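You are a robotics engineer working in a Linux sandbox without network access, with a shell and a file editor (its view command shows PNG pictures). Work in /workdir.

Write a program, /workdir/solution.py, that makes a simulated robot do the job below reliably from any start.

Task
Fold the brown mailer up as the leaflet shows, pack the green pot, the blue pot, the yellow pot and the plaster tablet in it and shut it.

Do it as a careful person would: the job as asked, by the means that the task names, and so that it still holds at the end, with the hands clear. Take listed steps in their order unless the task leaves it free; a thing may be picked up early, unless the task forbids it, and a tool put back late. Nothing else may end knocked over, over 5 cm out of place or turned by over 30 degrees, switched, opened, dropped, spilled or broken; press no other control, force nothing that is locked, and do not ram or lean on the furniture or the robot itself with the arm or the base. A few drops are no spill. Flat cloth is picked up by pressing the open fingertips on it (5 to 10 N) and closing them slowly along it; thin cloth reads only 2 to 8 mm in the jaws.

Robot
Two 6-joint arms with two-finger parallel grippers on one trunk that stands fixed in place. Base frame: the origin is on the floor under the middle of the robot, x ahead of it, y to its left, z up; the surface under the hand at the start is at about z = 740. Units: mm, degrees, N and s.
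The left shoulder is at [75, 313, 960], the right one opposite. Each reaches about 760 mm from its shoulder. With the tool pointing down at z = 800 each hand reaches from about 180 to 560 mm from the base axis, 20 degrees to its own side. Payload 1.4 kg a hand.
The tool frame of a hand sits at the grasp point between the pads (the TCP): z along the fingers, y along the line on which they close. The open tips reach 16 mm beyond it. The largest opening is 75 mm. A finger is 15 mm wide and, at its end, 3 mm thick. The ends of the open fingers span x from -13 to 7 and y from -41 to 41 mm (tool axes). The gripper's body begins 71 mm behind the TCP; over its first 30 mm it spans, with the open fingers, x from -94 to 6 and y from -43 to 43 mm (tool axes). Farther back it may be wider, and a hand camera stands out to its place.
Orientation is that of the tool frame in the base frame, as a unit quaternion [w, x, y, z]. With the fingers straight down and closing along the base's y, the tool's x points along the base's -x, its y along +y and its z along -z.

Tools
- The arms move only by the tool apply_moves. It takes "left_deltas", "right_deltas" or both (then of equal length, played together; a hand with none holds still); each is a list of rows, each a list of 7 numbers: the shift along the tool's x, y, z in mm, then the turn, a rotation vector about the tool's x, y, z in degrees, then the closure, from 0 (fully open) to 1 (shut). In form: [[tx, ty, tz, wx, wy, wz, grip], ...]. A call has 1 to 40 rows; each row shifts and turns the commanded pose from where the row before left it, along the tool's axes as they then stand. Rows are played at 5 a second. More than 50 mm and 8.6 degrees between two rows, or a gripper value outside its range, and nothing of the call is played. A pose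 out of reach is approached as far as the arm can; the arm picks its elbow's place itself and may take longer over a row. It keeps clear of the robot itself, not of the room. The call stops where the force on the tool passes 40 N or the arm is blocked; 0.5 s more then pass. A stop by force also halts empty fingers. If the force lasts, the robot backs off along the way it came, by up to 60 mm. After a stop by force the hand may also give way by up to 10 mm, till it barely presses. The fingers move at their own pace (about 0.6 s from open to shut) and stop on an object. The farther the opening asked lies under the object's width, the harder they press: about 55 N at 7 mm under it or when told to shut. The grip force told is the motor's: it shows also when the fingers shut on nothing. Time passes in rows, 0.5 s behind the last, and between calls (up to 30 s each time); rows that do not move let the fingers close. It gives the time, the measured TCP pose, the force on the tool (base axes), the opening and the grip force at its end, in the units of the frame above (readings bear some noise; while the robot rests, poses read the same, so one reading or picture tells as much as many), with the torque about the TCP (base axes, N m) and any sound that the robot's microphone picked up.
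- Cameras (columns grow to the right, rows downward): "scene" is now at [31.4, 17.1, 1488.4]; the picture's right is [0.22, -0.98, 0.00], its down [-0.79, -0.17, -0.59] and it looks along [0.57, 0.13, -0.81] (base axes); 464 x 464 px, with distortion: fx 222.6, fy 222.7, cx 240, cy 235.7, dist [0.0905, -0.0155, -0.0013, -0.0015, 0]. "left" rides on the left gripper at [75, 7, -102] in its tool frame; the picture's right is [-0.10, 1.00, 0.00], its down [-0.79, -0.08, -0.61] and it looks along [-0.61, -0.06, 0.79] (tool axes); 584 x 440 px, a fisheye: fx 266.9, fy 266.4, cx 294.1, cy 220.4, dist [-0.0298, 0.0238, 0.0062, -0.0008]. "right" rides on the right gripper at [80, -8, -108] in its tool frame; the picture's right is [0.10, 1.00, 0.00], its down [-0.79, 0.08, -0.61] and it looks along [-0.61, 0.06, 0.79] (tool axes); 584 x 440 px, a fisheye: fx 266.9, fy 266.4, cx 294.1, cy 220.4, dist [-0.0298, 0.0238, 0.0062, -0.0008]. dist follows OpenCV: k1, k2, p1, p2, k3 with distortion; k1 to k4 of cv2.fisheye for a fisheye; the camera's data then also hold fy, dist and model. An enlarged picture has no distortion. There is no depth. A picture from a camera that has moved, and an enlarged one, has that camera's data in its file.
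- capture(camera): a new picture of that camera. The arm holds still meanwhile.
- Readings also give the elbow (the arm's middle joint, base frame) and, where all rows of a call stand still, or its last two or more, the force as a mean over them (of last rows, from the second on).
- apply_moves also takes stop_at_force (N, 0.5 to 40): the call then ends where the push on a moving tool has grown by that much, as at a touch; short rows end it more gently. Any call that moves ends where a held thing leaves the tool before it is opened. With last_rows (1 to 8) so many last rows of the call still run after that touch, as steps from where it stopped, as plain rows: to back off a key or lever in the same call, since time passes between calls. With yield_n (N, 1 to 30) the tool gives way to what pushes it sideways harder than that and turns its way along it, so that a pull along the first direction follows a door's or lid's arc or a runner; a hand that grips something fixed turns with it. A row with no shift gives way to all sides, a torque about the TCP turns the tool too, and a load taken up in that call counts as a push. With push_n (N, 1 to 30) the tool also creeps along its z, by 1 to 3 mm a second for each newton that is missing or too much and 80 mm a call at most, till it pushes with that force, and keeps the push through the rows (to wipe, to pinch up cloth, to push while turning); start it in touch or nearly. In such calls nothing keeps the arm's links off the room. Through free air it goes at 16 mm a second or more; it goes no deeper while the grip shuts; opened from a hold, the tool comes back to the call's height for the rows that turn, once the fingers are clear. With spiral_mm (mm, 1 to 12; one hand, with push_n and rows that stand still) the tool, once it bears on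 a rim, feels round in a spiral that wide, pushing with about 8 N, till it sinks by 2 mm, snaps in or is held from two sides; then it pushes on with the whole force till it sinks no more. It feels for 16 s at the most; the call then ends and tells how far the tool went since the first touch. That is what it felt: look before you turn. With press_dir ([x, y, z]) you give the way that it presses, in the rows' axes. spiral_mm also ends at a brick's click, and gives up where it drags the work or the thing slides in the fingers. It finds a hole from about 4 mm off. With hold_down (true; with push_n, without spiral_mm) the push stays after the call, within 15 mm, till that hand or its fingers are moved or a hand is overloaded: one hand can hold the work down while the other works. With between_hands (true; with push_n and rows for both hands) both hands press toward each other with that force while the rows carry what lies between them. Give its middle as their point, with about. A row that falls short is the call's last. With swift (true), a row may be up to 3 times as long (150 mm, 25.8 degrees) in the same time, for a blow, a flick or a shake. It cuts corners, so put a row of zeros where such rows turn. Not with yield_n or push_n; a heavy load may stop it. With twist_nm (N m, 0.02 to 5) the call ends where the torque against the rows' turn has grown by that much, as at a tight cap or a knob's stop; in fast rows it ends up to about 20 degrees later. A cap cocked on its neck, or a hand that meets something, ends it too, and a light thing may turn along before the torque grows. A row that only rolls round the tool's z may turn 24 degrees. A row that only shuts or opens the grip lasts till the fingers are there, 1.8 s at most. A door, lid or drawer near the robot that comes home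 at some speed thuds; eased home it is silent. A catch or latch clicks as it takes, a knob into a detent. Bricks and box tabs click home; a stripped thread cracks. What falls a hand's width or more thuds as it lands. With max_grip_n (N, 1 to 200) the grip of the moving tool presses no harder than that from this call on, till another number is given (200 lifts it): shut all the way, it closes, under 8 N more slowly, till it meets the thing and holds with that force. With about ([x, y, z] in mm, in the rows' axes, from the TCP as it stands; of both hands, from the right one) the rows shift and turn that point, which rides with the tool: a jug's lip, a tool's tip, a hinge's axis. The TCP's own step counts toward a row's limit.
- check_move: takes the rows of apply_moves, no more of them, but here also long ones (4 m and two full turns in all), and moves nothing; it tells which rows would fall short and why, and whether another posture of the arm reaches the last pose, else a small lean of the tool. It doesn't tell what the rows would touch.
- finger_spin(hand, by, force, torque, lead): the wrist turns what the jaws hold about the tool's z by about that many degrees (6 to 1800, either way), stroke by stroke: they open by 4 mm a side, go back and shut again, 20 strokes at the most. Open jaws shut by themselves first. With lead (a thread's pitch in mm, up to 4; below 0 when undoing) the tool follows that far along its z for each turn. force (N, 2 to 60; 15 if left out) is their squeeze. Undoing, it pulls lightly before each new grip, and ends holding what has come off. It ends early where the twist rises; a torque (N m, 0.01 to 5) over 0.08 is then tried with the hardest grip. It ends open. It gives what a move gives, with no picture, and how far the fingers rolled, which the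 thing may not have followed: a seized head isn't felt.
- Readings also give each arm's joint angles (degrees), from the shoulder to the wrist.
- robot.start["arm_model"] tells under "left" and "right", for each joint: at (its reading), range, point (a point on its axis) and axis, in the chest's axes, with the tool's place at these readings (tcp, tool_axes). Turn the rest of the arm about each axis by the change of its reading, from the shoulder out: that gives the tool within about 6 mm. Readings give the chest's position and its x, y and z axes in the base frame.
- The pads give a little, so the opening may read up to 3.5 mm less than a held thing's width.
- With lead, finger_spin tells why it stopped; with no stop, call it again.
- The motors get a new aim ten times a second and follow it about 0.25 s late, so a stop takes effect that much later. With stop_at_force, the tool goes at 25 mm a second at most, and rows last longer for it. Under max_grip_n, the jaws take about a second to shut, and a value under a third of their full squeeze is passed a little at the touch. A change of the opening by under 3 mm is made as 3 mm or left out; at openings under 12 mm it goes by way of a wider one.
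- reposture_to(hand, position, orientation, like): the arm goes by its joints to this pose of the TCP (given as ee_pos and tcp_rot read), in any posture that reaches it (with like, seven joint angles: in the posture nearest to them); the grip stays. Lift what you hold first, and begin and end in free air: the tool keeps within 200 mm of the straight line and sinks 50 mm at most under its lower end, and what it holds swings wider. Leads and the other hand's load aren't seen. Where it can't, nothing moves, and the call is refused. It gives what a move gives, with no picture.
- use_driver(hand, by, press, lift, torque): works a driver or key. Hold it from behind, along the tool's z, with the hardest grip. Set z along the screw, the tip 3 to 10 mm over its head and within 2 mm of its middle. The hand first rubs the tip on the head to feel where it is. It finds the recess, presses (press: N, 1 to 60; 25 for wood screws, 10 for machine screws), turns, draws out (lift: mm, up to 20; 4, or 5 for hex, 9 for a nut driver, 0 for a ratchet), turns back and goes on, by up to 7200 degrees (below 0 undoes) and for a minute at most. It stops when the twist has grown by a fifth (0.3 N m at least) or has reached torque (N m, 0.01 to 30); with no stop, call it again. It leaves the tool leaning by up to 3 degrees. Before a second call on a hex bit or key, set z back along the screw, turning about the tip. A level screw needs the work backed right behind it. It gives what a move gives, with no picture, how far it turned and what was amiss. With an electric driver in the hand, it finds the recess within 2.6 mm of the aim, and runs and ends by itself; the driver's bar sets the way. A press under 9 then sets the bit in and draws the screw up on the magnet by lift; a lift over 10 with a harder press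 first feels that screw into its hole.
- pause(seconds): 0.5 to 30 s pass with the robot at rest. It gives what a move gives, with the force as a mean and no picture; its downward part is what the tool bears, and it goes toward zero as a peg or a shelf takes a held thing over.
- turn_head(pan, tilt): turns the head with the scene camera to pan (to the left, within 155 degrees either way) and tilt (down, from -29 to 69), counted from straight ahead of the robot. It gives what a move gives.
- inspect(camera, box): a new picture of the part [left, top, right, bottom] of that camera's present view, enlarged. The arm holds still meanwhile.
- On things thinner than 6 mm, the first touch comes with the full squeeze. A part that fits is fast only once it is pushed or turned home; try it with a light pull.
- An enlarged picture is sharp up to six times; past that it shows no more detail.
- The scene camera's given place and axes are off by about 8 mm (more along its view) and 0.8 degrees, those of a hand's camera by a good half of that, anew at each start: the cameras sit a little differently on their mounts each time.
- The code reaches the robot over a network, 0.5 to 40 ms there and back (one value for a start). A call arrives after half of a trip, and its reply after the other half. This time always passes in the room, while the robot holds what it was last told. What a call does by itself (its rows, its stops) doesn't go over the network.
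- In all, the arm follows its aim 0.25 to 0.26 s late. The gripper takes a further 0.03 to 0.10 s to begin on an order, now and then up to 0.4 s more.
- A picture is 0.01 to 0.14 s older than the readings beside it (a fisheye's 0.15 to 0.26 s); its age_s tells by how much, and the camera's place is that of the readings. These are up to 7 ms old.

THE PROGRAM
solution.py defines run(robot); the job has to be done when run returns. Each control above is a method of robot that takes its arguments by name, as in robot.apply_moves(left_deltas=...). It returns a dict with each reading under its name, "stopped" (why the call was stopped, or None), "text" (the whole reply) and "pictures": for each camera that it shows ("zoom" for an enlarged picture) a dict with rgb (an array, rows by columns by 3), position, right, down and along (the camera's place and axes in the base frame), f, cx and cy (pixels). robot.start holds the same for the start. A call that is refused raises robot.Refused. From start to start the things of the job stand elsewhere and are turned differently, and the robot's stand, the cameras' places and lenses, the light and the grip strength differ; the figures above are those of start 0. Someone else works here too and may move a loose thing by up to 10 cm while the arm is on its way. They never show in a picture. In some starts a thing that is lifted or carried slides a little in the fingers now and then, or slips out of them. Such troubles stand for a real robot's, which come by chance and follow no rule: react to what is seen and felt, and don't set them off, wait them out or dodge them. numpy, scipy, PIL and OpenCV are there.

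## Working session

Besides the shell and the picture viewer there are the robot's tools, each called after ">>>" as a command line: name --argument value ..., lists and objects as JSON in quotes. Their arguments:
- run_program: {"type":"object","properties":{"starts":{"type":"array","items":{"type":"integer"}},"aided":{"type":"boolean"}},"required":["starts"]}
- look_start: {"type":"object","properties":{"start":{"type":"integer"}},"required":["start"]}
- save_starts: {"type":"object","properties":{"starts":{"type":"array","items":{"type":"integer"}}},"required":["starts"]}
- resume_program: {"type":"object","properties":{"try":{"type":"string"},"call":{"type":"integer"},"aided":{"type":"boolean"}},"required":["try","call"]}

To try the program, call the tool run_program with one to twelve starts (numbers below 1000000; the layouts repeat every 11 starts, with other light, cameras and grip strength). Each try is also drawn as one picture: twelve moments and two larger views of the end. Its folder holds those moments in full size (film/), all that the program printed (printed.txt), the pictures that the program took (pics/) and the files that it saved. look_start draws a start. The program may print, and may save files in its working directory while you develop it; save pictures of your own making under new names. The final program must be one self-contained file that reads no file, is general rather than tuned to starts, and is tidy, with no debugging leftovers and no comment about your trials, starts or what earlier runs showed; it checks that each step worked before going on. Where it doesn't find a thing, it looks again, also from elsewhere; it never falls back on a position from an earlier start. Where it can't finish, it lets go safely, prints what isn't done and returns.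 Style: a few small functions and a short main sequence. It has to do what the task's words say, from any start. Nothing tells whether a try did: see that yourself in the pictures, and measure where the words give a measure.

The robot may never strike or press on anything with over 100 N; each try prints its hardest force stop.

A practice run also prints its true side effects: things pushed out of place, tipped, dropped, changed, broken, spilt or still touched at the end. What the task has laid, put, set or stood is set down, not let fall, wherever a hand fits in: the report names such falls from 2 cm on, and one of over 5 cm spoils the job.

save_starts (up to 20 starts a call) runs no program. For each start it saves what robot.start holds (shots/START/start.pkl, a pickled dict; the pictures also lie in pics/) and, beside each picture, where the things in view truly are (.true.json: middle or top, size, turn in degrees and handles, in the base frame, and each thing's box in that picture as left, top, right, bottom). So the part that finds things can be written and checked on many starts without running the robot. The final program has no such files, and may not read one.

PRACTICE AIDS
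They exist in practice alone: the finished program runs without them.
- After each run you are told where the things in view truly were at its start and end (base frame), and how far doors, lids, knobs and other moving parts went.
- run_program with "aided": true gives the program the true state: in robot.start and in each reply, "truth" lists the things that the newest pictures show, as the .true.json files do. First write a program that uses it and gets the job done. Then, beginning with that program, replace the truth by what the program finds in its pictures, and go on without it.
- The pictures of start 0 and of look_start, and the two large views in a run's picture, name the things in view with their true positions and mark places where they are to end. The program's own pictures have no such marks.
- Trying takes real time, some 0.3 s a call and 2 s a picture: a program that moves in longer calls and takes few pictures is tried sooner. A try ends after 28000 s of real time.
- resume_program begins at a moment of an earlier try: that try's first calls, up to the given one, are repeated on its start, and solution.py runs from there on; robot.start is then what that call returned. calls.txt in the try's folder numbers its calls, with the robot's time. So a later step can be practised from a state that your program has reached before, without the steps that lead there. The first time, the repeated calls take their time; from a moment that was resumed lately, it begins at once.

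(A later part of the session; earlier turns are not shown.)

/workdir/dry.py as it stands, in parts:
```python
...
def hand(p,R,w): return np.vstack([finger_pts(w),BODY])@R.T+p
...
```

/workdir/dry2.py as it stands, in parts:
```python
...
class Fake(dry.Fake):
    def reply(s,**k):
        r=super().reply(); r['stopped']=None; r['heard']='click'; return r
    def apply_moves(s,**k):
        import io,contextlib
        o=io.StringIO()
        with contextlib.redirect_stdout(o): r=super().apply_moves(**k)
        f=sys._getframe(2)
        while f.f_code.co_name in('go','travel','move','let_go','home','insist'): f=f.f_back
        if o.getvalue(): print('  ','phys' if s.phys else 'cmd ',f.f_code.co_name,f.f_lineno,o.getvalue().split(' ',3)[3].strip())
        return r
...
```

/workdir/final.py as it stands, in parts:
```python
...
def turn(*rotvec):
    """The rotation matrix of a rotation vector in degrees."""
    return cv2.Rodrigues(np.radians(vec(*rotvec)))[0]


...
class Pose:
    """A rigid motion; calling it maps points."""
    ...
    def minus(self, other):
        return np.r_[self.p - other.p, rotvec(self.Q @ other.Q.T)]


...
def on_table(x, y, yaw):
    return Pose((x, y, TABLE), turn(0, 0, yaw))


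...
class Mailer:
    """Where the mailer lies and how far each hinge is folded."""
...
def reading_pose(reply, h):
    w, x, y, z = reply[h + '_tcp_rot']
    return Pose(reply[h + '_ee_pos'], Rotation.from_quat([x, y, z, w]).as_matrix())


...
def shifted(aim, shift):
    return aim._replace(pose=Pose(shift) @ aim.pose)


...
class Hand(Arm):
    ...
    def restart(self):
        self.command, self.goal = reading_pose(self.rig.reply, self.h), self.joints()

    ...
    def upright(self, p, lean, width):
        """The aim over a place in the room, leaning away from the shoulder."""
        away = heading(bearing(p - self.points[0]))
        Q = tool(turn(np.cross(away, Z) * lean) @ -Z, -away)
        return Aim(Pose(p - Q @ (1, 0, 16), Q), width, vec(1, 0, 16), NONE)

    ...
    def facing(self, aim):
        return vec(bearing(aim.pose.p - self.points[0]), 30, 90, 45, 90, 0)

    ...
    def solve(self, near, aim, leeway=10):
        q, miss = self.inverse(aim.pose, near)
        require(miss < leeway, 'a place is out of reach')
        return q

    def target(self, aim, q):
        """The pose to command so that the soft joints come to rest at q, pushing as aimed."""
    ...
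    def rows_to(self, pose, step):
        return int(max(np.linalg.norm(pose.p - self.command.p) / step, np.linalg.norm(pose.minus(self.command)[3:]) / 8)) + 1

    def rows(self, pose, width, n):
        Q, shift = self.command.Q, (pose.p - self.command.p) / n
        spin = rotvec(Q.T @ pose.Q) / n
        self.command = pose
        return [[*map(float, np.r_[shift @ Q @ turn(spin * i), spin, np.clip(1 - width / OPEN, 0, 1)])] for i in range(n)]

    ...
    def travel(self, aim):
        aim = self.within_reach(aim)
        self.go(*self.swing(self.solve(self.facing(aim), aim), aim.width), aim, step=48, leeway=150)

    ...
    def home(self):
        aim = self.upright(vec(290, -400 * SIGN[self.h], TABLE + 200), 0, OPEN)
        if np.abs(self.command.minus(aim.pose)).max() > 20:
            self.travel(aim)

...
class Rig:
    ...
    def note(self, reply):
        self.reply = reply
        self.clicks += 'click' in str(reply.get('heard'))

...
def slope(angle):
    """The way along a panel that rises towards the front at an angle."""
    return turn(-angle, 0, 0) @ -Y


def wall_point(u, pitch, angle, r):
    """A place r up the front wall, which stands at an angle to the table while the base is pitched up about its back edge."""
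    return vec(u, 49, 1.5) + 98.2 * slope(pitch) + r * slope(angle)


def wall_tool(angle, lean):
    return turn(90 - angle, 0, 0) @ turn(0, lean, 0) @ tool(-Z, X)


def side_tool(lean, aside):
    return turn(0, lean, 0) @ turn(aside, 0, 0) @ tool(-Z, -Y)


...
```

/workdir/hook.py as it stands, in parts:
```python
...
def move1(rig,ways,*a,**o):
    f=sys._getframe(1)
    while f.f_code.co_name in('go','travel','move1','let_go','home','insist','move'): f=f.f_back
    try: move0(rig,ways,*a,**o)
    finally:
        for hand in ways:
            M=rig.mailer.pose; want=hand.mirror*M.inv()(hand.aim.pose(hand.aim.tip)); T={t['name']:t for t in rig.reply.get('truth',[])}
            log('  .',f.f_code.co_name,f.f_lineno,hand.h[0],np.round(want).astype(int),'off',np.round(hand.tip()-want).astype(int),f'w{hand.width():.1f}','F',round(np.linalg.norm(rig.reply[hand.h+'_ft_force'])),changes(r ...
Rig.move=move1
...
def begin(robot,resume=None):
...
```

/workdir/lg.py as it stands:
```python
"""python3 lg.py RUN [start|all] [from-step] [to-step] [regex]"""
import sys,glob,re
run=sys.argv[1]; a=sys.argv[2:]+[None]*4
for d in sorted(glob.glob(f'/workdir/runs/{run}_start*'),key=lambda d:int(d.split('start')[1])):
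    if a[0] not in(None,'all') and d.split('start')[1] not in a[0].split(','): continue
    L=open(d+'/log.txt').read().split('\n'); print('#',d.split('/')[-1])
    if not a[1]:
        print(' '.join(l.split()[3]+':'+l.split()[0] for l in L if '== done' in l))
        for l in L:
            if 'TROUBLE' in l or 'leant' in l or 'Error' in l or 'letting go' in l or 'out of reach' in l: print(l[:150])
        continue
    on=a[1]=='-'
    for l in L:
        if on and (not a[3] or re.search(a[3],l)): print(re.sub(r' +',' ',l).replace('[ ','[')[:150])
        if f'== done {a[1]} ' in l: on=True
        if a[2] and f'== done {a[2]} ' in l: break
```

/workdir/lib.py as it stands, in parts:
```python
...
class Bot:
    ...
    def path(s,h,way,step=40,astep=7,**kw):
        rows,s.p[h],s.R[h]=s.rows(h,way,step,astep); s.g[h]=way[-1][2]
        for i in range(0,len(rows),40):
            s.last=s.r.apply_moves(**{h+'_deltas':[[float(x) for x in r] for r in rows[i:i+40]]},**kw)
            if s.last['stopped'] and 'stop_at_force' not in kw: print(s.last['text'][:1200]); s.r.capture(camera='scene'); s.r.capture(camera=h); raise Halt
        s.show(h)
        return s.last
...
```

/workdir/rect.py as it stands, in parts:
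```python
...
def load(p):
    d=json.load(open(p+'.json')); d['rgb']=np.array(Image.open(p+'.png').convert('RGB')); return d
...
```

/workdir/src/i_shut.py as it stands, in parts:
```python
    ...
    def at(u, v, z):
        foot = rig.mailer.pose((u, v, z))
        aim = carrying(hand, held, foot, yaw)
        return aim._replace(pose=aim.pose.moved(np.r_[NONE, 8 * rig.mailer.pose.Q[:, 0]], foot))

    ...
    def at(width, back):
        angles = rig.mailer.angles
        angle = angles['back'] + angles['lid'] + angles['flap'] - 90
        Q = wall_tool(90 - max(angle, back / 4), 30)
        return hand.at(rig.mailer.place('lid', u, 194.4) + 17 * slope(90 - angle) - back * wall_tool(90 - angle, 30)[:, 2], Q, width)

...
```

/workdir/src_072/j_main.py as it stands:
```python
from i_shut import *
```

```bash
cd /workdir; cat > t23.py <<'E'
import sys,pickle; sys.path.insert(0,'src')
from j_main import *
np.set_printoptions(precision=1,suppress=True)
for st,P,offs in ((3,(436,50,-111),[(1,0,1),(5,5,-2),(5,-2,-5)]),(6,(402,22,-111),[(4,2,1),(8,-5,-2),None]),(7,(436,24,-111),[(1,1,2),(4,3,-2),(2,6,1)]),(8,(389,42,-110),[(1,1,2),(4,2,-1),(3,5,0)]),(4,(482,64,-112),[(-1,1,1),(2,3,0),(1,6,1)]),(1,(438,60,-101),[(-2,1,0),(4,5,-1),(3,7,0)])):
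    rig,n,name=pickle.load(open(f'runs/076_start{st}/state_clear.pkl','rb'))
    rig.mailer=Mailer(on_table(*P)); hand=rig.hands[L]; u=42; push=7
    def finger(p, angle=76, lean=-8, spin=15, force=NONE):
        return hand.at(p, turn(0, 0, -spin) @ wall_tool(angle, lean), 64, force, finger=-Y - Z)
    a=finger((u,-111,0)); hand.goal=hand.solve(hand.facing(a),a); hand.command=a.pose
    touch=vec(0,1,2)
    aims=[finger((u, -100, 2), force=(0, 0, -3)), finger((u, -100, 2), force=(0, push, -3))]
    for a,*how in ((0,), (1,), (2,), (3,), (4, 76, 0),(5, 76, 15), (5, 76, 30),(6, 66, 30, 5), (8, 56, 30, 0), (11, 52, 30, 0)):
        aims.append(finger(wall_point(u, a, a, 51) - 1.5 * slope(a + 90) + touch, *how, force=(.5 + a / 60) * slope(a + 90) - push * slope(a)))
    out=[]
    for aim in aims:
        q=hand.solve(hand.goal,aim); c=hand.target(aim,q); n=hand.rows_to(c,4); hand.command=c; d=c.minus(aim.pose); out.append(f'{np.linalg.norm(d[:3]):.0f}/{np.linalg.norm(d[3:]):.0f}/{n}')
    print(st,*out)
E
python3 t23.py
```

```text
3 15/4/4 55/11/15 60/12/3 67/13/4 67/13/1 66/13/1 67/14/2 74/15/4 75/16/4 74/16/4 70/15/4 65/14/3
6 10/9/5 61/13/14 65/14/3 73/15/4 72/15/1 72/15/1 71/16/2 78/18/4 80/20/4 78/20/5 74/19/4 69/18/3
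7 18/3/6 63/13/15 68/14/3 75/15/4 74/15/1 74/15/1 75/16/2 82/17/5 83/18/4 82/17/5 77/17/5 73/16/3
8 19/2/6 63/13/15 67/14/3 73/15/4 73/15/1 73/15/1 73/15/2 79/16/5 80/16/4 79/15/4 74/15/4 69/14/3
4 12/2/3 51/11/16 59/12/4 67/14/4 67/14/1 66/14/1 66/14/2 70/14/4 68/14/3 67/13/4 63/13/4 59/12/3
1 20/6/4 41/10/14 44/10/3 50/11/4 50/11/1 50/11/1 50/11/2 58/12/4 62/12/3 59/11/4 55/10/4 51/10/3
```

```bash
cd /workdir; python3 lg.py 076 6 clear walls | sed -n 18,62p | cut -c1-100; for s in 0 1 2 3 4 5 7 8 10; do echo; python3 lg.py 076 $s clear walls 'look lay_square' | awk '{printf "%s %s %s| ", $6,$7,$8}'; done
```

```text
72@116 look lay_square - q0.98 [408 3 -113] err [-0.6 0.8 0.3] 
73@118 . slide 256 l [161 -65 55] off [-1 -2 -3] w0.0 F 4 
74@119 . slide 256 r [161 65 55] off [0 1 -1] w0.0 F 4 
75@121 . slide 257 l [161 -65 -3] off [1 0 3] w0.0 F 5 
75@121 . slide 257 r [161 65 -3] off [1 0 4] w0.0 F 6 
76@122 . slide 259 l [146 -50 -3] off [12 -13 3] w0.0 F 4 
76@122 . slide 259 r [147 51 -2] off [11 10 3] w0.0 F 6 
77@123 . slide 259 l [147 -61 -1] off [12 -3 2] w0.0 F 7 
77@123 . slide 259 r [141 53 -1] off [11 4 2] w0.0 F 5 
78@124 . slide 259 l [146 -72 -3] off [12 8 4] w0.0 F 10 
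78@124 . slide 259 r [136 56 -1] off [10 0 3] w0.0 F 7 
79@124 . slide 259 l [146 -82 -2] off [10 13 3] w0.0 F 7 
79@124 . slide 259 r [130 58 -1] off [13 -3 3] w0.0 F 11 
80@126 . slide 263 l [154 -36 57] off [4 0 -2] w0.0 F 5 
80@126 . slide 263 r [159 46 56] off [0 -1 -1] w0.0 F 3 
81@126 look lay_square - q0.98 [409 13 -114] err [0. 0.3 -0.4] 
82@127 . slide 256 l [161 -65 55] off [5 3 0] w0.0 F 3 
83@128 . slide 256 r [161 65 55] off [1 1 1] w0.0 F 3 
84@130 . slide 257 l [161 -65 -3] off [4 0 3] w0.0 F 5 
84@130 . slide 257 r [161 65 -3] off [0 0 4] w0.0 F 7 
85@131 . slide 259 l [146 -50 -3] off [10 -11 3] w0.0 F 10 
85@131 . slide 259 r [147 51 -2] off [6 6 3] w0.0 F 4 
86@132 . slide 259 l [143 -61 -3] off [12 0 4] w0.0 F 9 
86@132 . slide 259 r [144 55 -1] off [8 2 3] w0.0 F 6 
87@133 . slide 259 l [140 -71 -3] off [13 9 3] w0.0 F 7 
87@133 . slide 259 r [142 59 -1] off [11 -2 3] w0.0 F 7 
88@133 . slide 259 l [136 -81 -2] off [9 13 3] w0.0 F 9 
88@133 . slide 259 r [139 63 -1] off [14 -6 3] w0.0 F 8 
89@135 . slide 263 l [154 -36 56] off [3 1 -2] w0.0 F 3 
89@135 . slide 263 r [160 42 56] off [2 0 -2] w0.0 F 6 
90@135 look lay_square - q0.98 [408 12 -113] err [-0.4 0.8 -0.2] 
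91@136 . slide 256 l [161 -65 55] off [3 -2 1] w0.0 F 3 
92@137 . slide 256 r [161 65 55] off [-1 1 -2] w0.0 F 3 
93@139 . slide 257 l [161 -65 -3] off [4 -2 3] w0.0 F 5 
93@139 . slide 257 r [161 65 -3] off [0 0 4] w0.0 F 6 
94@140 . slide 259 l [146 -50 -3] off [12 -14 3] w0.0 F 7 
94@140 . slide 259 r [147 51 -2] off [4 3 3] w0.0 F 8 
95@141 . slide 259 l [144 -61 -1] off [14 -3 2] w0.0 F 8 
95@141 . slide 259 r [144 55 -1] off [6 0 3] w0.0 F 11 
96@141 . slide 259 l [140 -70 -3] off [15 7 3] w0.0 F 5 
96@141 . slide 259 r [141 59 -1] off [10 -3 2] w0.0 F 4 
97@142 . slide 259 l [137 -80 -2] off [12 13 2] w0.0 F 10 
97@142 . slide 259 r [138 63 -2] off [13 -7 3] w0.0 F 8 
98@143 . slide 263 l [157 -36 56] off [4 1 -2] w0.0 F 3 
98@143 . slide 263 r [158 42 56] off [2 0 -1] w0.0 F 4 

  | [412 59 -94]| [405 51 -102]| 
  | [437 116 -81]| [437 60 -101]| 
  | [437 55 -71]| [434 46 -90]| [403 44 -104]| 
  | [543 139 94]| [500 121 102]| [457 32 137]| [458 83 163]| [481 78 170]| [486 102 -142]| [437 51 -110]| [441 53 -112]| [437 51 -110]| [441 53 -111]| [438 51 -110]| 
  | [489 75 -117]| [479 64 -111]| 
  | [447 -46 -93]| [439 13 -105]| 
  | [471 64 136]| [478 65 172]| [507 84 -145]| [512 32 -140]| [482 35 -128]| [433 25 -110]| 
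  | [358 106 -125]| [389 45 -110]| 
  | [554 -7 62]| [438 -27 4]| [476 -83 -50]| [403 10 -100]| 
```

```bash
cd /workdir; python3 lg.py 076 5 rollR rollL | head -48 | cut -c1-170; python3 lg.py 076 0 rollR rollL | cut -c1-170
```

```text
# 076_start5
177@345 . roll_left 268 l [260 -12 60] off [0 -3 -1] w0.0 F 2 
179@345 look roll_left l q0.90 [428 -15 -89] err [3. 1. 0.7] F86 B89 Lfe100? Lbe99? Rfe90 Rbe90 Rout92 Rtop83 Rin98/94
180@346 . roll_left 275 r [105 -9 16] off [-1 4 4] w9.0 F 2 
181@350 . roll_left 276 l [190 -12 30] off [-1 -1 -3] w0.0 F 6 
182@351 . roll_left 277 r [102 -9 16] off [0 1 0] w9.0 F 11 Lfe99 Lout14 Ltop9 Lin8
183@351 look roll_left - q0.84 [431 -17 -89] err [2.8 1. -0.5] F86? B89? Lfe100 Lbe98? Lout0/14 Ltop1/9 Lin1/8 Rfe90 Rbe90 Rout92 Rtop83/87 Rin98/94
184@355 . roll_side 240 l [96 -12 78] off [5 4 -2] w61.6 F 8 Lbe99 Lout91 Ltop11
185@358 . roll_side 241 l [86 -12 13] off [-5 7 9] w24.4 F 7 Lfe94 Lbe94 Ltop99 Lin58
186@360 . roll_side 242 l [98 -12 13] off [-5 7 8] w22.0 F 8 Lfe90 Lbe90 Lin61
187@362 . roll_side 245 l [99 -12 13] off [-4 7 8] w22.7 F 16 Lfe96 Lbe95 Ltop88 Lin73
188@364 . roll_side 245 l [99 -12 13] off [4 6 7] w17.0 F 14 Lfe90 Lbe90 Ltop71 Lin109
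189@364 ! left hand out of reach, approached as far as the arm can row 1 (row 1: the arm would meet the other arm; short by 6.0 mm and 4.0 degrees)
189@364 . roll_side 245 l [99 -12 13] off [4 6 7] w17.0 F 15 
189@364 TROUBLE rollL the arms were in each other's way
190@364 PRINT ("rolling the left wall over: the arms were in each other's way",)
191@365 ! left hand out of reach, approached as far as the arm can row 1 (row 1: the arm would meet the other arm; short by 0.0 mm and 6.0 degrees)
191@365 . withdraw 165 l [79 -40 128] off [24 34 -108] w16.5 F 17 
191@365 PRINT ('while letting go:', Trouble("the arms were in each other's way"))
192@368 . withdraw 165 r [99 -45 129] off [-1 -2 -3] w32.6 F 3 
193@372 . withdraw 166 r [378 -150 207] off [-1 -2 0] w75.0 F 5 lid-1
195@373 . withdraw 165 l [78 -41 128] off [21 35 -113] w30.7 F 5 lid2 Lout89 Lin97
195@373 PRINT ('while letting go:', Trouble('stopped in row 2 (left hand): the force on the tool passed its limit at 40 N (the readings are from after
196@376 . withdraw 165 l [75 -40 123] off [0 -1 -2] w55.0 F 5 Lout69 Ltop50 Lin71
197@379 . withdraw 166 l [422 -133 200] off [1 0 -4] w75.0 F 3 
199@380 look attempt - q0.97 [408 -16 -90] err [2. 0.7 0.7] F87? B89? Lfe101? Lbe101? Lout51? Ltop57/50 Lin58? Rfe90 Rbe91? Rout90 Rtop82/86 Rin99/93
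200@386 . roll_left 264 r [81 -12 100] off [-2 -3 -4] w36.0 F 3 
202@386 look roll_left r q0.89 [408 -16 -90] err [2. 0.9 0.7] F86 B88 Lfe101? Lbe98? Lout50? Ltop57? Lin57? Rfe88 Rbe91 Rout89 Rtop85 Rin103/93
203@390 . roll_left 266 r [99 -12 13] off [-1 -5 -5] w8.6 F 2 
204@394 . roll_left 268 l [260 -12 60] off [0 -2 -1] w0.0 F 3 
206@394 look roll_left l q0.69 [408 -19 -90] err [2.9 -4.1 0.4] F88 B88 Lfe100? Lbe98? Lout51? Ltop52 Lin60? Rfe88 Rbe91 Rout90 Rtop86/89 Rin103/92
207@396 . roll_left 275 r [97 -17 16] off [1 -5 -6] w8.6 F 6 
208@399 . roll_left 276 l [190 -12 30] off [1 -3 -2] w0.0 F 4 Lout51
209@400 . roll_left 277 r [94 -17 14] off [4 -8 -6] w8.6 F 9 Lin64
210@400 look roll_left - q0.97 [402 -19 -90] err [2.1 0.6 0.7] F87 B88? Lfe101/89 Lbe98? Lout51 Ltop51 Lin63 Rfe88 Rbe91 Rout90 Rtop86/89 Rin103/92
211@404 . roll_side 240 l [96 -12 78] off [1 1 0] w62.0 F 7 
212@407 . roll_side 241 l [86 -12 13] off [-11 4 16] w47.4 F 15 Lfe92 Lbe138 Lout76 Ltop-2 Lin119
213@409 . roll_side 242 l [98 -12 13] off [-12 5 11] w48.1 F 8 Ltop-0 Lin116
214@411 . roll_side 245 l [99 -12 13] off [-13 6 10] w50.0 F 20 Lbe141 Lout80 Ltop6 Lin110
215@413 . roll_side 245 l [99 -12 13] off [-12 6 11] w51.8 F 18 Ltop10 Lin106
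216@413 ! left hand out of reach, approached as far as the arm can row 1 (row 1: the arm would meet the other arm; short by 7.0 mm and 4.0 degrees)
216@413 . roll_side 245 l [99 -12 13] off [-12 6 11] w51.8 F 18 Lout82 Ltop12 Lin104
216@413 TROUBLE rollL the arms were in each other's way
217@413 PRINT ("rolling the left wall over: the arms were in each other's way",)
218@414 ! left hand out of reach, approached as far as the arm can row 1 (row 1: the arm would meet the other arm; short by 1.0 mm and 4.0 degrees)
218@414 . withdraw 165 l [65 -40 133] off [22 34 -109] w51.6 F 16 
218@414 PRINT ('while letting go:', Trouble("the arms were in each other's way"))
219@417 . withdraw 165 r [107 -49 120] off [2 -1 -5] w32.8 F 4 F87
# 076_start0
180@359 . roll_left 268 l [260 -12 60] off [-1 -1 -1] w0.0 F 2 B88
182@359 look roll_left l q0.92 [426 42 -89] err [2.8 0.5 0.4] F86 B89 Lfe99? Lbe97? Rfe90 Rbe90 Rout93/90 Rtop83/79 Rin98/101
183@360 . roll_left 275 r [104 -10 16] off [-1 -1 -1] w8.9 F 8 
184@363 . roll_left 276 l [190 -12 30] off [-1 -3 -2] w0.0 F 2 
185@365 . roll_left 277 r [101 -10 16] off [3 -5 -5] w8.9 F 14 Lout13 Ltop8 Lin8
186@365 look roll_left - q0.84 [425 38 -89] err [3.8 0.9 -0.3] F85 B88? Lfe99? Lbe92? Lout1/13 Ltop1/8 Lin1/8 Rfe90 Rbe90 Rout93 Rtop83/79 Rin98/101
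187@369 . roll_side 240 l [96 -12 78] off [5 1 -3] w61.6 F 6 Lfe99 Lbe99 Lout91
188@372 . roll_side 241 l [86 -12 13] off [-6 7 7] w20.6 F 7 Lfe89 Lbe89 Lout88 Ltop89 Lin73
189@375 . roll_side 242 l [98 -12 13] off [-1 5 4] w8.9 F 4 Ltop71 Lin109
190@377 . roll_side 245 l [99 -12 13] off [-1 3 2] w9.8 F 14 Lout90 Ltop77 Lin103
191@378 ! heard click
191@378 . roll_side 245 l [99 -12 13] off [1 2 1] w14.6 F 13 Ltop82 Lin98
192@380 . roll_side 246 l [99 -12 13] off [0 5 2] w8.9 F 6 
193@382 . roll_left 281 l [99 -7 100] off [3 -2 -2] w25.8 F 3 
194@385 . roll_left 281 r [100 -12 96] off [1 0 -1] w26.5 F 4 
195@386 == done rollL 14:03:41
```

```bash
cd /workdir; python3 lg.py 076 0,1,2,4,7,8,10 straight2 shut 'look (lower_lid|shut|fold_flap|fold_wing)' | sed -E 's/(F|B|Lfe|Lbe|Rfe|Rbe|Lout|Ltop|Lin|Rout|Rtop|Rin)[0-9]+(\/[0-9-]+|\?)? ?//g' | cut -c1-130; grep -h 'look lower_lid\|look shut' runs/076_start{0,1,2,4}/log.txt | sed -E 's/(Lfe|Lbe|Rfe|Rbe|Lout|Ltop|Lin|Rout|Rtop|Rin)[0-9]+(\/[0-9-]+|\?)? ?//g' | cut -c1-150
```

```text
# 076_start0
327@588 look fold_wing - q0.98 [381 33 -89] err [1.3 0.5 -0.3] Ri
348@632 look fold_flap r q0.91 [380 35 -89] err [1.6 1.1 -0.9] flap37 Lwing164 Ro
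357@641 look fold_flap r q0.89 [378 37 -91] err [2.5 1.6 -0.4] lid2/6 flap118 Lwing164 
359@645 look shut - q1.02 [378 36 -92] err [1.1 0.2 -0.1] lid2 flap121 Lwing107/127 
366@652 look lower_lid r q0.74 [392 37 -89] err [1.9 0.8 -1. ] lid41 flap110 Lwing107? 
372@657 look lower_lid r q0.83 [403 38 -85] err [1.1 1.5 -0.3] lid86/69 flap116/104 Lwing108? 
379@680 look shut - q1.01 [404 40 -85] err [0. 1.9 -0.5] lid88? flap85? Lwing95/100 R
# 076_start1
328@581 look fold_wing - q0.97 [391 30 -87] err [1.4 0.1 -0.1] 
349@623 look fold_flap r q0.63 [386 32 -88] err [-2.6 -0.2 -0.4] flap37 Lwing165 
358@632 look fold_flap r q0.93 [390 34 -90] err [0.5 0.1 -0.1] lid3/8 flap115 Lwing165/169 
360@636 look shut - q1.01 [392 35 -92] err [0.7 0.7 -0.3] lid4/8 flap120/115 Lwing104 /
366@640 look lower_lid r q0.66 [408 41 -92] err [0.5 0.1 -0.5] lid53/38 flap104/118 Lwing105? Rb
372@645 look lower_lid r q0.80 [420 42 -89] err [0.9 0.3 -0.8] lid86/68 flap115/105 Lwing105? Rb
379@669 look shut - q0.99 [422 45 -88] err [0.1 2.2 0.3] lid89? flap85? Lwing95/101 
# 076_start2
311@557 look fold_wing - q0.97 [389 29 -87] err [1.7 -0.5 0.4] Rin
332@599 look fold_flap r q0.90 [390 33 -87] err [1.4 1.7 0.3] flap38/41 Lwing163/167 Rbe
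341@608 look fold_flap r q0.96 [390 33 -90] err [3.3 0.6 0.1] lid4 flap123 Lwing163/166 
343@612 look shut - q1.03 [389 33 -90] err [2.7 0.2 -0. ] lid4 flap127/124 Lwing106/139 
350@619 look lower_lid r q0.90 [400 36 -88] err [1.3 3.4 0.2] lid31/34 flap114/117 Lwing110? 
356@623 look lower_lid r q0.88 [410 39 -86] err [-0.4 2.6 0.2] lid84/69 flap114/110 Lwing110? 
363@647 look shut - q1.00 [409 37 -87] err [1.7 1.9 0.3] lid88? flap85? Lwing95/100 Rbe
# 076_start4
321@577 look fold_wing - q1.00 [414 28 -89] err [0.6 -1.1 0.6] Rin
342@621 look fold_flap r q0.87 [412 30 -88] err [0.1 -0.4 -0. ] flap36 Lwing161/166 
351@630 look fold_flap r q0.98 [412 33 -92] err [2.1 -0.2 0.5] lid4/8 flap114 Lwing161/167 R
353@634 look shut - q1.02 [414 32 -94] err [1.5 -0.5 -0.1] lid4/8 flap113/116 Lwing102? 
359@638 look lower_lid r q0.60 [403 36 -93] err [0.4 3.3 0.2] lid46/24 flap115/136 Lwing105? 
365@643 look lower_lid r q0.65 [400 42 -93] err [-1. 4.4 0. ] lid69 flap127/122 Lwing105? Rb
373@668 look shut - q1.02 [394 42 -96] err [0.7 2.3 0.8] lid90? flap85? Lwing95/100 
# 076_start7
384@664 look fold_wing - q1.00 [385 -39 -89] err [0. -0.4 -0.6] 
405@707 look fold_flap r q0.86 [384 -35 -89] err [2.2 0.5 -1. ] flap39 Lwing166 Rt
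414@716 look fold_flap r q0.79 [385 -34 -89] err [2.6 1.3 -0.7] lid2/7 flap114 Lwing166 
416@720 look shut - q1.01 [384 -37 -89] err [0.5 -1.3 -0.1] lid3/7 flap118 Lwing99 Ro
422@725 look lower_lid r q0.58 [380 -34 -89] err [-1.7 2.4 -0.3] lid57/24 flap111/131 Lwing97 
428@730 look lower_lid r q0.92 [387 -34 -89] err [0.2 0.8 -0.4] lid57/70 flap113 Lwing94/99 Rbe
436@754 look shut - q1.01 [390 -34 -90] err [-0. -0.4 -0.7] lid91? flap85? Lwing95? 
# 076_start8
314@565 look fold_wing - q0.99 [389 32 -89] err [1.3 -0.5 -0.7] 
335@608 look fold_flap r q0.95 [389 36 -89] err [2.6 0.4 -1. ] flap37 Lwing163/167 
344@617 look fold_flap r q0.99 [389 39 -92] err [3. -0. -0.6] lid3 flap123 Lwing163/167 
346@621 look shut - q1.04 [388 39 -92] err [2.5 -0.2 -0.8] lid3 flap126/122 Lwing108/135 /
352@625 look lower_lid r q0.83 [388 39 -91] err [-0.6 0.9 -0. ] lid32 flap124 Lwing107? 
358@630 look lower_lid r q0.97 [396 42 -92] err [1.9 0.7 -0.7] lid68 flap108/113 Lwing107? 
365@654 look shut - q1.02 [390 41 -94] err [1.9 -0. -0.6] lid92? flap100? Lwing95/101 
# 076_start10
446@770 look fold_wing - q0.99 [396 -46 -91] err [0.9 0.2 -0.2] /
467@814 look fold_flap r q0.71 [392 -46 -91] err [0.2 -1.1 -0.5] flap36/39 Lwing163 R
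477@825 look fold_flap r q0.80 [393 -44 -93] err [2.8 -1.2 -0.3] lid5 flap121 Lwing163/167 
479@829 look shut - q1.02 [395 -43 -94] err [2.1 0.7 0.2] lid6 flap126/122 Lwing104/134 
486@835 look lower_lid r q0.91 [399 -39 -94] err [2.3 2.6 0.4] lid29 flap120 Lwing110/134 
492@840 look lower_lid r q0.93 [404 -37 -94] err [1.8 2.7 0. ] lid68 flap120/115 Lwing109/100 R
499@864 look shut - q1.01 [400 -39 -96] err [1.4 0.7 0.5] lid94? flap83? Lwing95? Rout
359@645 look shut - q1.02 [378  36 -92] err [ 1.1  0.2 -0.1] F87? B93 lid2 flap121 Lwing107/127 Rwing94
366@652 look lower_lid r q0.74 [392  37 -89] err [ 1.9  0.8 -1. ] F90 B93 lid41 flap110 Lwing107? Rwing92/96
372@657 look lower_lid r q0.83 [403  38 -85] err [ 1.1  1.5 -0.3] F87 B94 lid86/69 flap116/104 Lwing108? Rwing92/96
379@680 look shut - q1.01 [404  40 -85] err [ 0.   1.9 -0.5] F84? B94? lid88? flap85? Lwing95/100 Rwing95?
360@636 look shut - q1.01 [392  35 -92] err [ 0.7  0.7 -0.3] F88? B95/92 lid4/8 flap120/115 Lwing104 Rwing90/96
366@640 look lower_lid r q0.66 [408  41 -92] err [ 0.5  0.1 -0.5] F90 B94 lid53/38 flap104/118 Lwing105? Rwing89/96
372@645 look lower_lid r q0.80 [420  42 -89] err [ 0.9  0.3 -0.8] F87 B94 lid86/68 flap115/105 Lwing105? Rwing89/96
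379@669 look shut - q0.99 [422  45 -88] err [0.1 2.2 0.3] F86? B93? lid89? flap85? Lwing95/101 Rwing95?
343@612 look shut - q1.03 [389  33 -90] err [ 2.7  0.2 -0. ] F88? B92 lid4 flap127/124 Lwing106/139 Rwing91/96
350@619 look lower_lid r q0.90 [400  36 -88] err [1.3 3.4 0.2] F88 B93 lid31/34 flap114/117 Lwing110? Rwing89/96
356@623 look lower_lid r q0.88 [410  39 -86] err [-0.4  2.6  0.2] F89 B93 lid84/69 flap114/110 Lwing110? Rwing89/96
363@647 look shut - q1.00 [409  37 -87] err [1.7 1.9 0.3] F87? B93? lid88? flap85? Lwing95/100 Rwing95?
353@634 look shut - q1.02 [414  32 -94] err [ 1.5 -0.5 -0.1] F87 B95/92 lid4/8 flap113/116 Lwing102? Rwing89/97
359@638 look lower_lid r q0.60 [403  36 -93] err [0.4 3.3 0.2] F88 B86/92 lid46/24 flap115/136 Lwing105? Rwing89/97
365@643 look lower_lid r q0.65 [400  42 -93] err [-1.   4.4  0. ] F87/90 B94 lid69 flap127/122 Lwing105? Rwing89/97
373@668 look shut - q1.02 [394  42 -96] err [0.7 2.3 0.8] F86? B94? lid90? flap85? Lwing95/100 Rwing95?
```

```bash
cd /workdir; cp solution.py /tmp/sol_dev.py; cat > solution.py <<'E'
import sys; sys.path.insert(0,'/workdir')
from hook import *
def run(robot):
    rig,_=begin(robot); l,r=rig.hands[L],rig.hands[R]
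    rig.mailer=Mailer(on_table(700,0,-90)); fr=on_table(420,-200,-90)
    def show(t,h=l): print(t,np.round(reading_pose(rig.reply,h.h).minus(h.command)),np.round(rig.reply[h.h+'_ft_force']),rig.reply['stopped'],[(k[:30],str(v)[:90]) for k,v in rig.reply.items() if 'reach' in k or 'short' in k])
    fr=on_table(380,0,-90)@Pose((0,0,150))
    r.travel(r.at((99,0,0),side_tool(0,25),0,frame=fr)); l.travel(l.at((99,0,0),side_tool(0,25),0,frame=fr)); show('there')
    for lean in(-10,-20,-30):
        a=l.at((99,0,0),side_tool(lean,25),0,frame=fr); q=l.solve(l.goal,a); p=l.target(a,q)
        rig.note(rig.robot.apply_moves(left_deltas=l.rows(p,0,3))); show(lean)
    rig.note(rig.robot.apply_moves(left_deltas=[[0,0,0,0,0,0,1]]*2)); show('still')
    p=reading_pose(rig.reply,L); x,y,z,w=map(float,Rotation.from_matrix(p.Q).as_quat())
    try:
        rig.note(rig.robot.reposture_to(hand=L,position=p.p.tolist(),orientation=[w,x,y,z],like=rig.reply['left_joint angles'])); l.restart(); print(np.round(l.command.minus(p)),rig.reply['clock'])
    except robot.Refused as e: print('refused',e)
    a=l.at((130,0,0),side_tool(0,25),0,frame=fr); q=l.solve(l.goal,a); p=l.target(a,q)
    rig.note(rig.robot.apply_moves(left_deltas=l.rows(p,0,5))); show('back')
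    # in contact
    l.home(); a=r.upright(vec(400,-330,TABLE+60),0,0); r.travel(a); r.go(shifted(a,-48*Z),step=20); r.go(shifted(a,-58*Z)._replace(force=-15*Z),step=5); show('press',r)
    p=reading_pose(rig.reply,R); x,y,z,w=map(float,Rotation.from_matrix(p.Q).as_quat())
    try:
        rig.note(rig.robot.reposture_to(hand=R,position=p.p.tolist(),orientation=[w,x,y,z],like=rig.reply['right_joint angles'])); r.command=p; show('relaxed',r)
    except robot.Refused as e: print('refused',e)
E
python3 - <<'E'
import json;print([ (t['name'],t.get('centre') or t.get('top')) for t in json.load(open('/workdir/shots/0/pics/000_scene.true.json')) if 'mailer ' not in t['name']] if 0 else '')
E
ls shots/0 shots/0/pics | head -20
```

```text
shots/0:
pics
start.pkl

shots/0/pics:
000_left.json
000_left.png
000_left.true.json
000_right.json
000_right.png
000_right.true.json
000_scene.json
000_scene.png
000_scene.true.json
```

>>> run_program --starts '[1]' --aided true

```text
start 1: the program ran to its end; ended at 23 s after 13 calls; force stops 0; side effects: none; picture: runs/077_start1/film.png
truly, at the start (base frame, mm): brown mailer middle [437.0, 119.0, 741.0], turned -81.0 degrees; green pot middle [666.0, 391.0, 754.0], turned 88.0 degrees; brown mailer inside top [441.0, 119.0, 743.0], turned -81.0 degrees; blue pot middle [406.0, 400.0, 754.0], turned 85.0 degrees; yellow pot middle [614.0, -112.0, 754.0], turned -114.0 degrees; plaster tablet middle [485.0, -141.0, 750.0], turned -28.0 degrees; trap lid middle [438.0, -545.0, 753.0], turned -90.0 degrees; brown mailer left front ear middle [345.0, 226.0, 741.0], turned to -0.0 degrees (shut 90.0, open 0.0); brown mailer left wall top middle [411.0, 274.0, 741.0], turned to 0.0 degrees (shut 90.0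, open 0.0); brown mailer left inner wall middle [407.0, 302.0, 741.0], turned to 0.0 degrees (shut 90.0, open 0.0); middle yellow weir middle [550.0, -390.0, 779.0], turned -90.0 degrees; brown mailer left outer wall middle [416.0, 246.0, 741.0], turned to -0.0 degrees (shut 90.0, open 0.0); tall blue weir middle [550.0, -350.0, 784.0], turned -90.0 degrees; low green weir middle [550.0, -310.0, 774.0], turned -90.0 degrees; brown mailer front wall middle [363.0, 107.0, 741.0], turned to 0.0 degrees (shut 90.0, open 0.0); brown mailer left back ear middle [489.0, 250.0, 741.0], turned to 0.0 degrees (shut 90.0, open 0.0)
truly, at the end (base frame, mm): brown mailer middle [437.0, 119.0, 741.0], turned -81.0 degrees; green pot middle [666.0, 391.0, 754.0], turned 88.0 degrees; brown mailer inside top [441.0, 119.0, 743.0], turned -81.0 degrees; blue pot middle [406.0, 400.0, 754.0], turned 85.0 degrees; yellow pot middle [614.0, -112.0, 754.0], turned -114.0 degrees; plaster tablet middle [485.0, -141.0, 750.0], turned -28.0 degrees; low green weir middle [550.0, -310.0, 774.0], turned -90.0 degrees; tall blue weir middle [550.0, -350.0, 784.0], turned -90.0 degrees; middle yellow weir middle [550.0, -390.0, 779.0], turned -90.0 degrees; trap lid middle [438.0, -545.0, 753.0], turned -90.0 degrees; brown mailer left inner wall middle [407.0, 302.0, 741.0], turned to 0.0 degrees (shut 90.0, open 0.0); brown mailer right inner wall middle [467.0, -65.0, 741.0], turned to 0.0 degrees (shut 90.0, open 0.0); brown mailer left wall top middle [411.0, 274.0, 741.0], turned to 0.0 degrees (shut 90.0, open 0.0); brown mailer left front ear middle [345.0, 226.0, 741.0], turned to -0.0 degrees (shut 90.0, open 0.0); brown mailer left outer wall middle [416.0, 246.0, 741.0], turned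 to -0.0 degrees (shut 90.0, open 0.0); brown mailer right wall top middle [462.0, -37.0, 741.0], turned to 0.0 degrees (shut 90.0, open 0.0)
truly, parts that move: brown mailer left front ear turns from 90 (shut) to 0 (open) degrees: -0 at the start, -0 to -0 on the way, -0 at the end; brown mailer left wall top turns from 90 (shut) to 0 (open) degrees: 0 at the start, 0 to 0 on the way, 0 at the end; brown mailer left inner wall turns from 90 (shut) to 0 (open) degrees: 0 at the start, 0 to 0 on the way, 0 at the end; brown mailer left outer wall turns from 90 (shut) to 0 (open) degrees: -0 at the start, -0 to -0 on the way, -0 at the end; brown mailer front wall turns from 90 (shut) to 0 (open) degrees: 0 at the start, 0 to 0 on the way, 0 at the end; brown mailer left back ear turns from 90 (shut) to 0 (open) degrees: 0 at the start, 0 to 0 on the way, 0 at the end; brown mailer right front ear turns from 90 (shut) to 0 (open) degrees: -0 at the start, -0 to -0 on the way, -0 at the end; brown mailer right inner wall turns from 90 (shut) to 0 (open) degrees: 0 at the start, 0 to 0 on the way, 0 at the end
there [ 1. -1.  6. -1. -0. -1.] [0. 1. 1.] None []
-10 [-1. -0.  2. -0. -0. -0.] [-4.  4. -1.] None []
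-20 [-1.  2.  1. -7. -0. -0.] [-2.  4. -1.] None [('left hand out of reach, approa', 'row 2 (row 2: the arm would meet the other arm; short by 1.0 mm and 3.0 degrees)')]
-30 [ -1.   4.   2. -17.   0.  -0.] [-3.  3. -1.] None [('left hand out of reach, approa', 'row 1 (row 1: the arm would meet the other arm; short by 1.0 mm and 3.0 degrees)')]
still [ -1.   4.   2. -17.   0.  -0.] [-3.  3. -1.] None []
[0. 0. 0. 0. 0. 0.] 11.1
back [-0. -1. -3.  1.  0.  0.] [ 6. -5.  2.] None []
press [ 8. -2. 27. -1. -1. -0.] [-4.  0. 16.] None []
relaxed [-0.  0.  2. -0.  0.  0.] [-1.  1.  2.] None []
```

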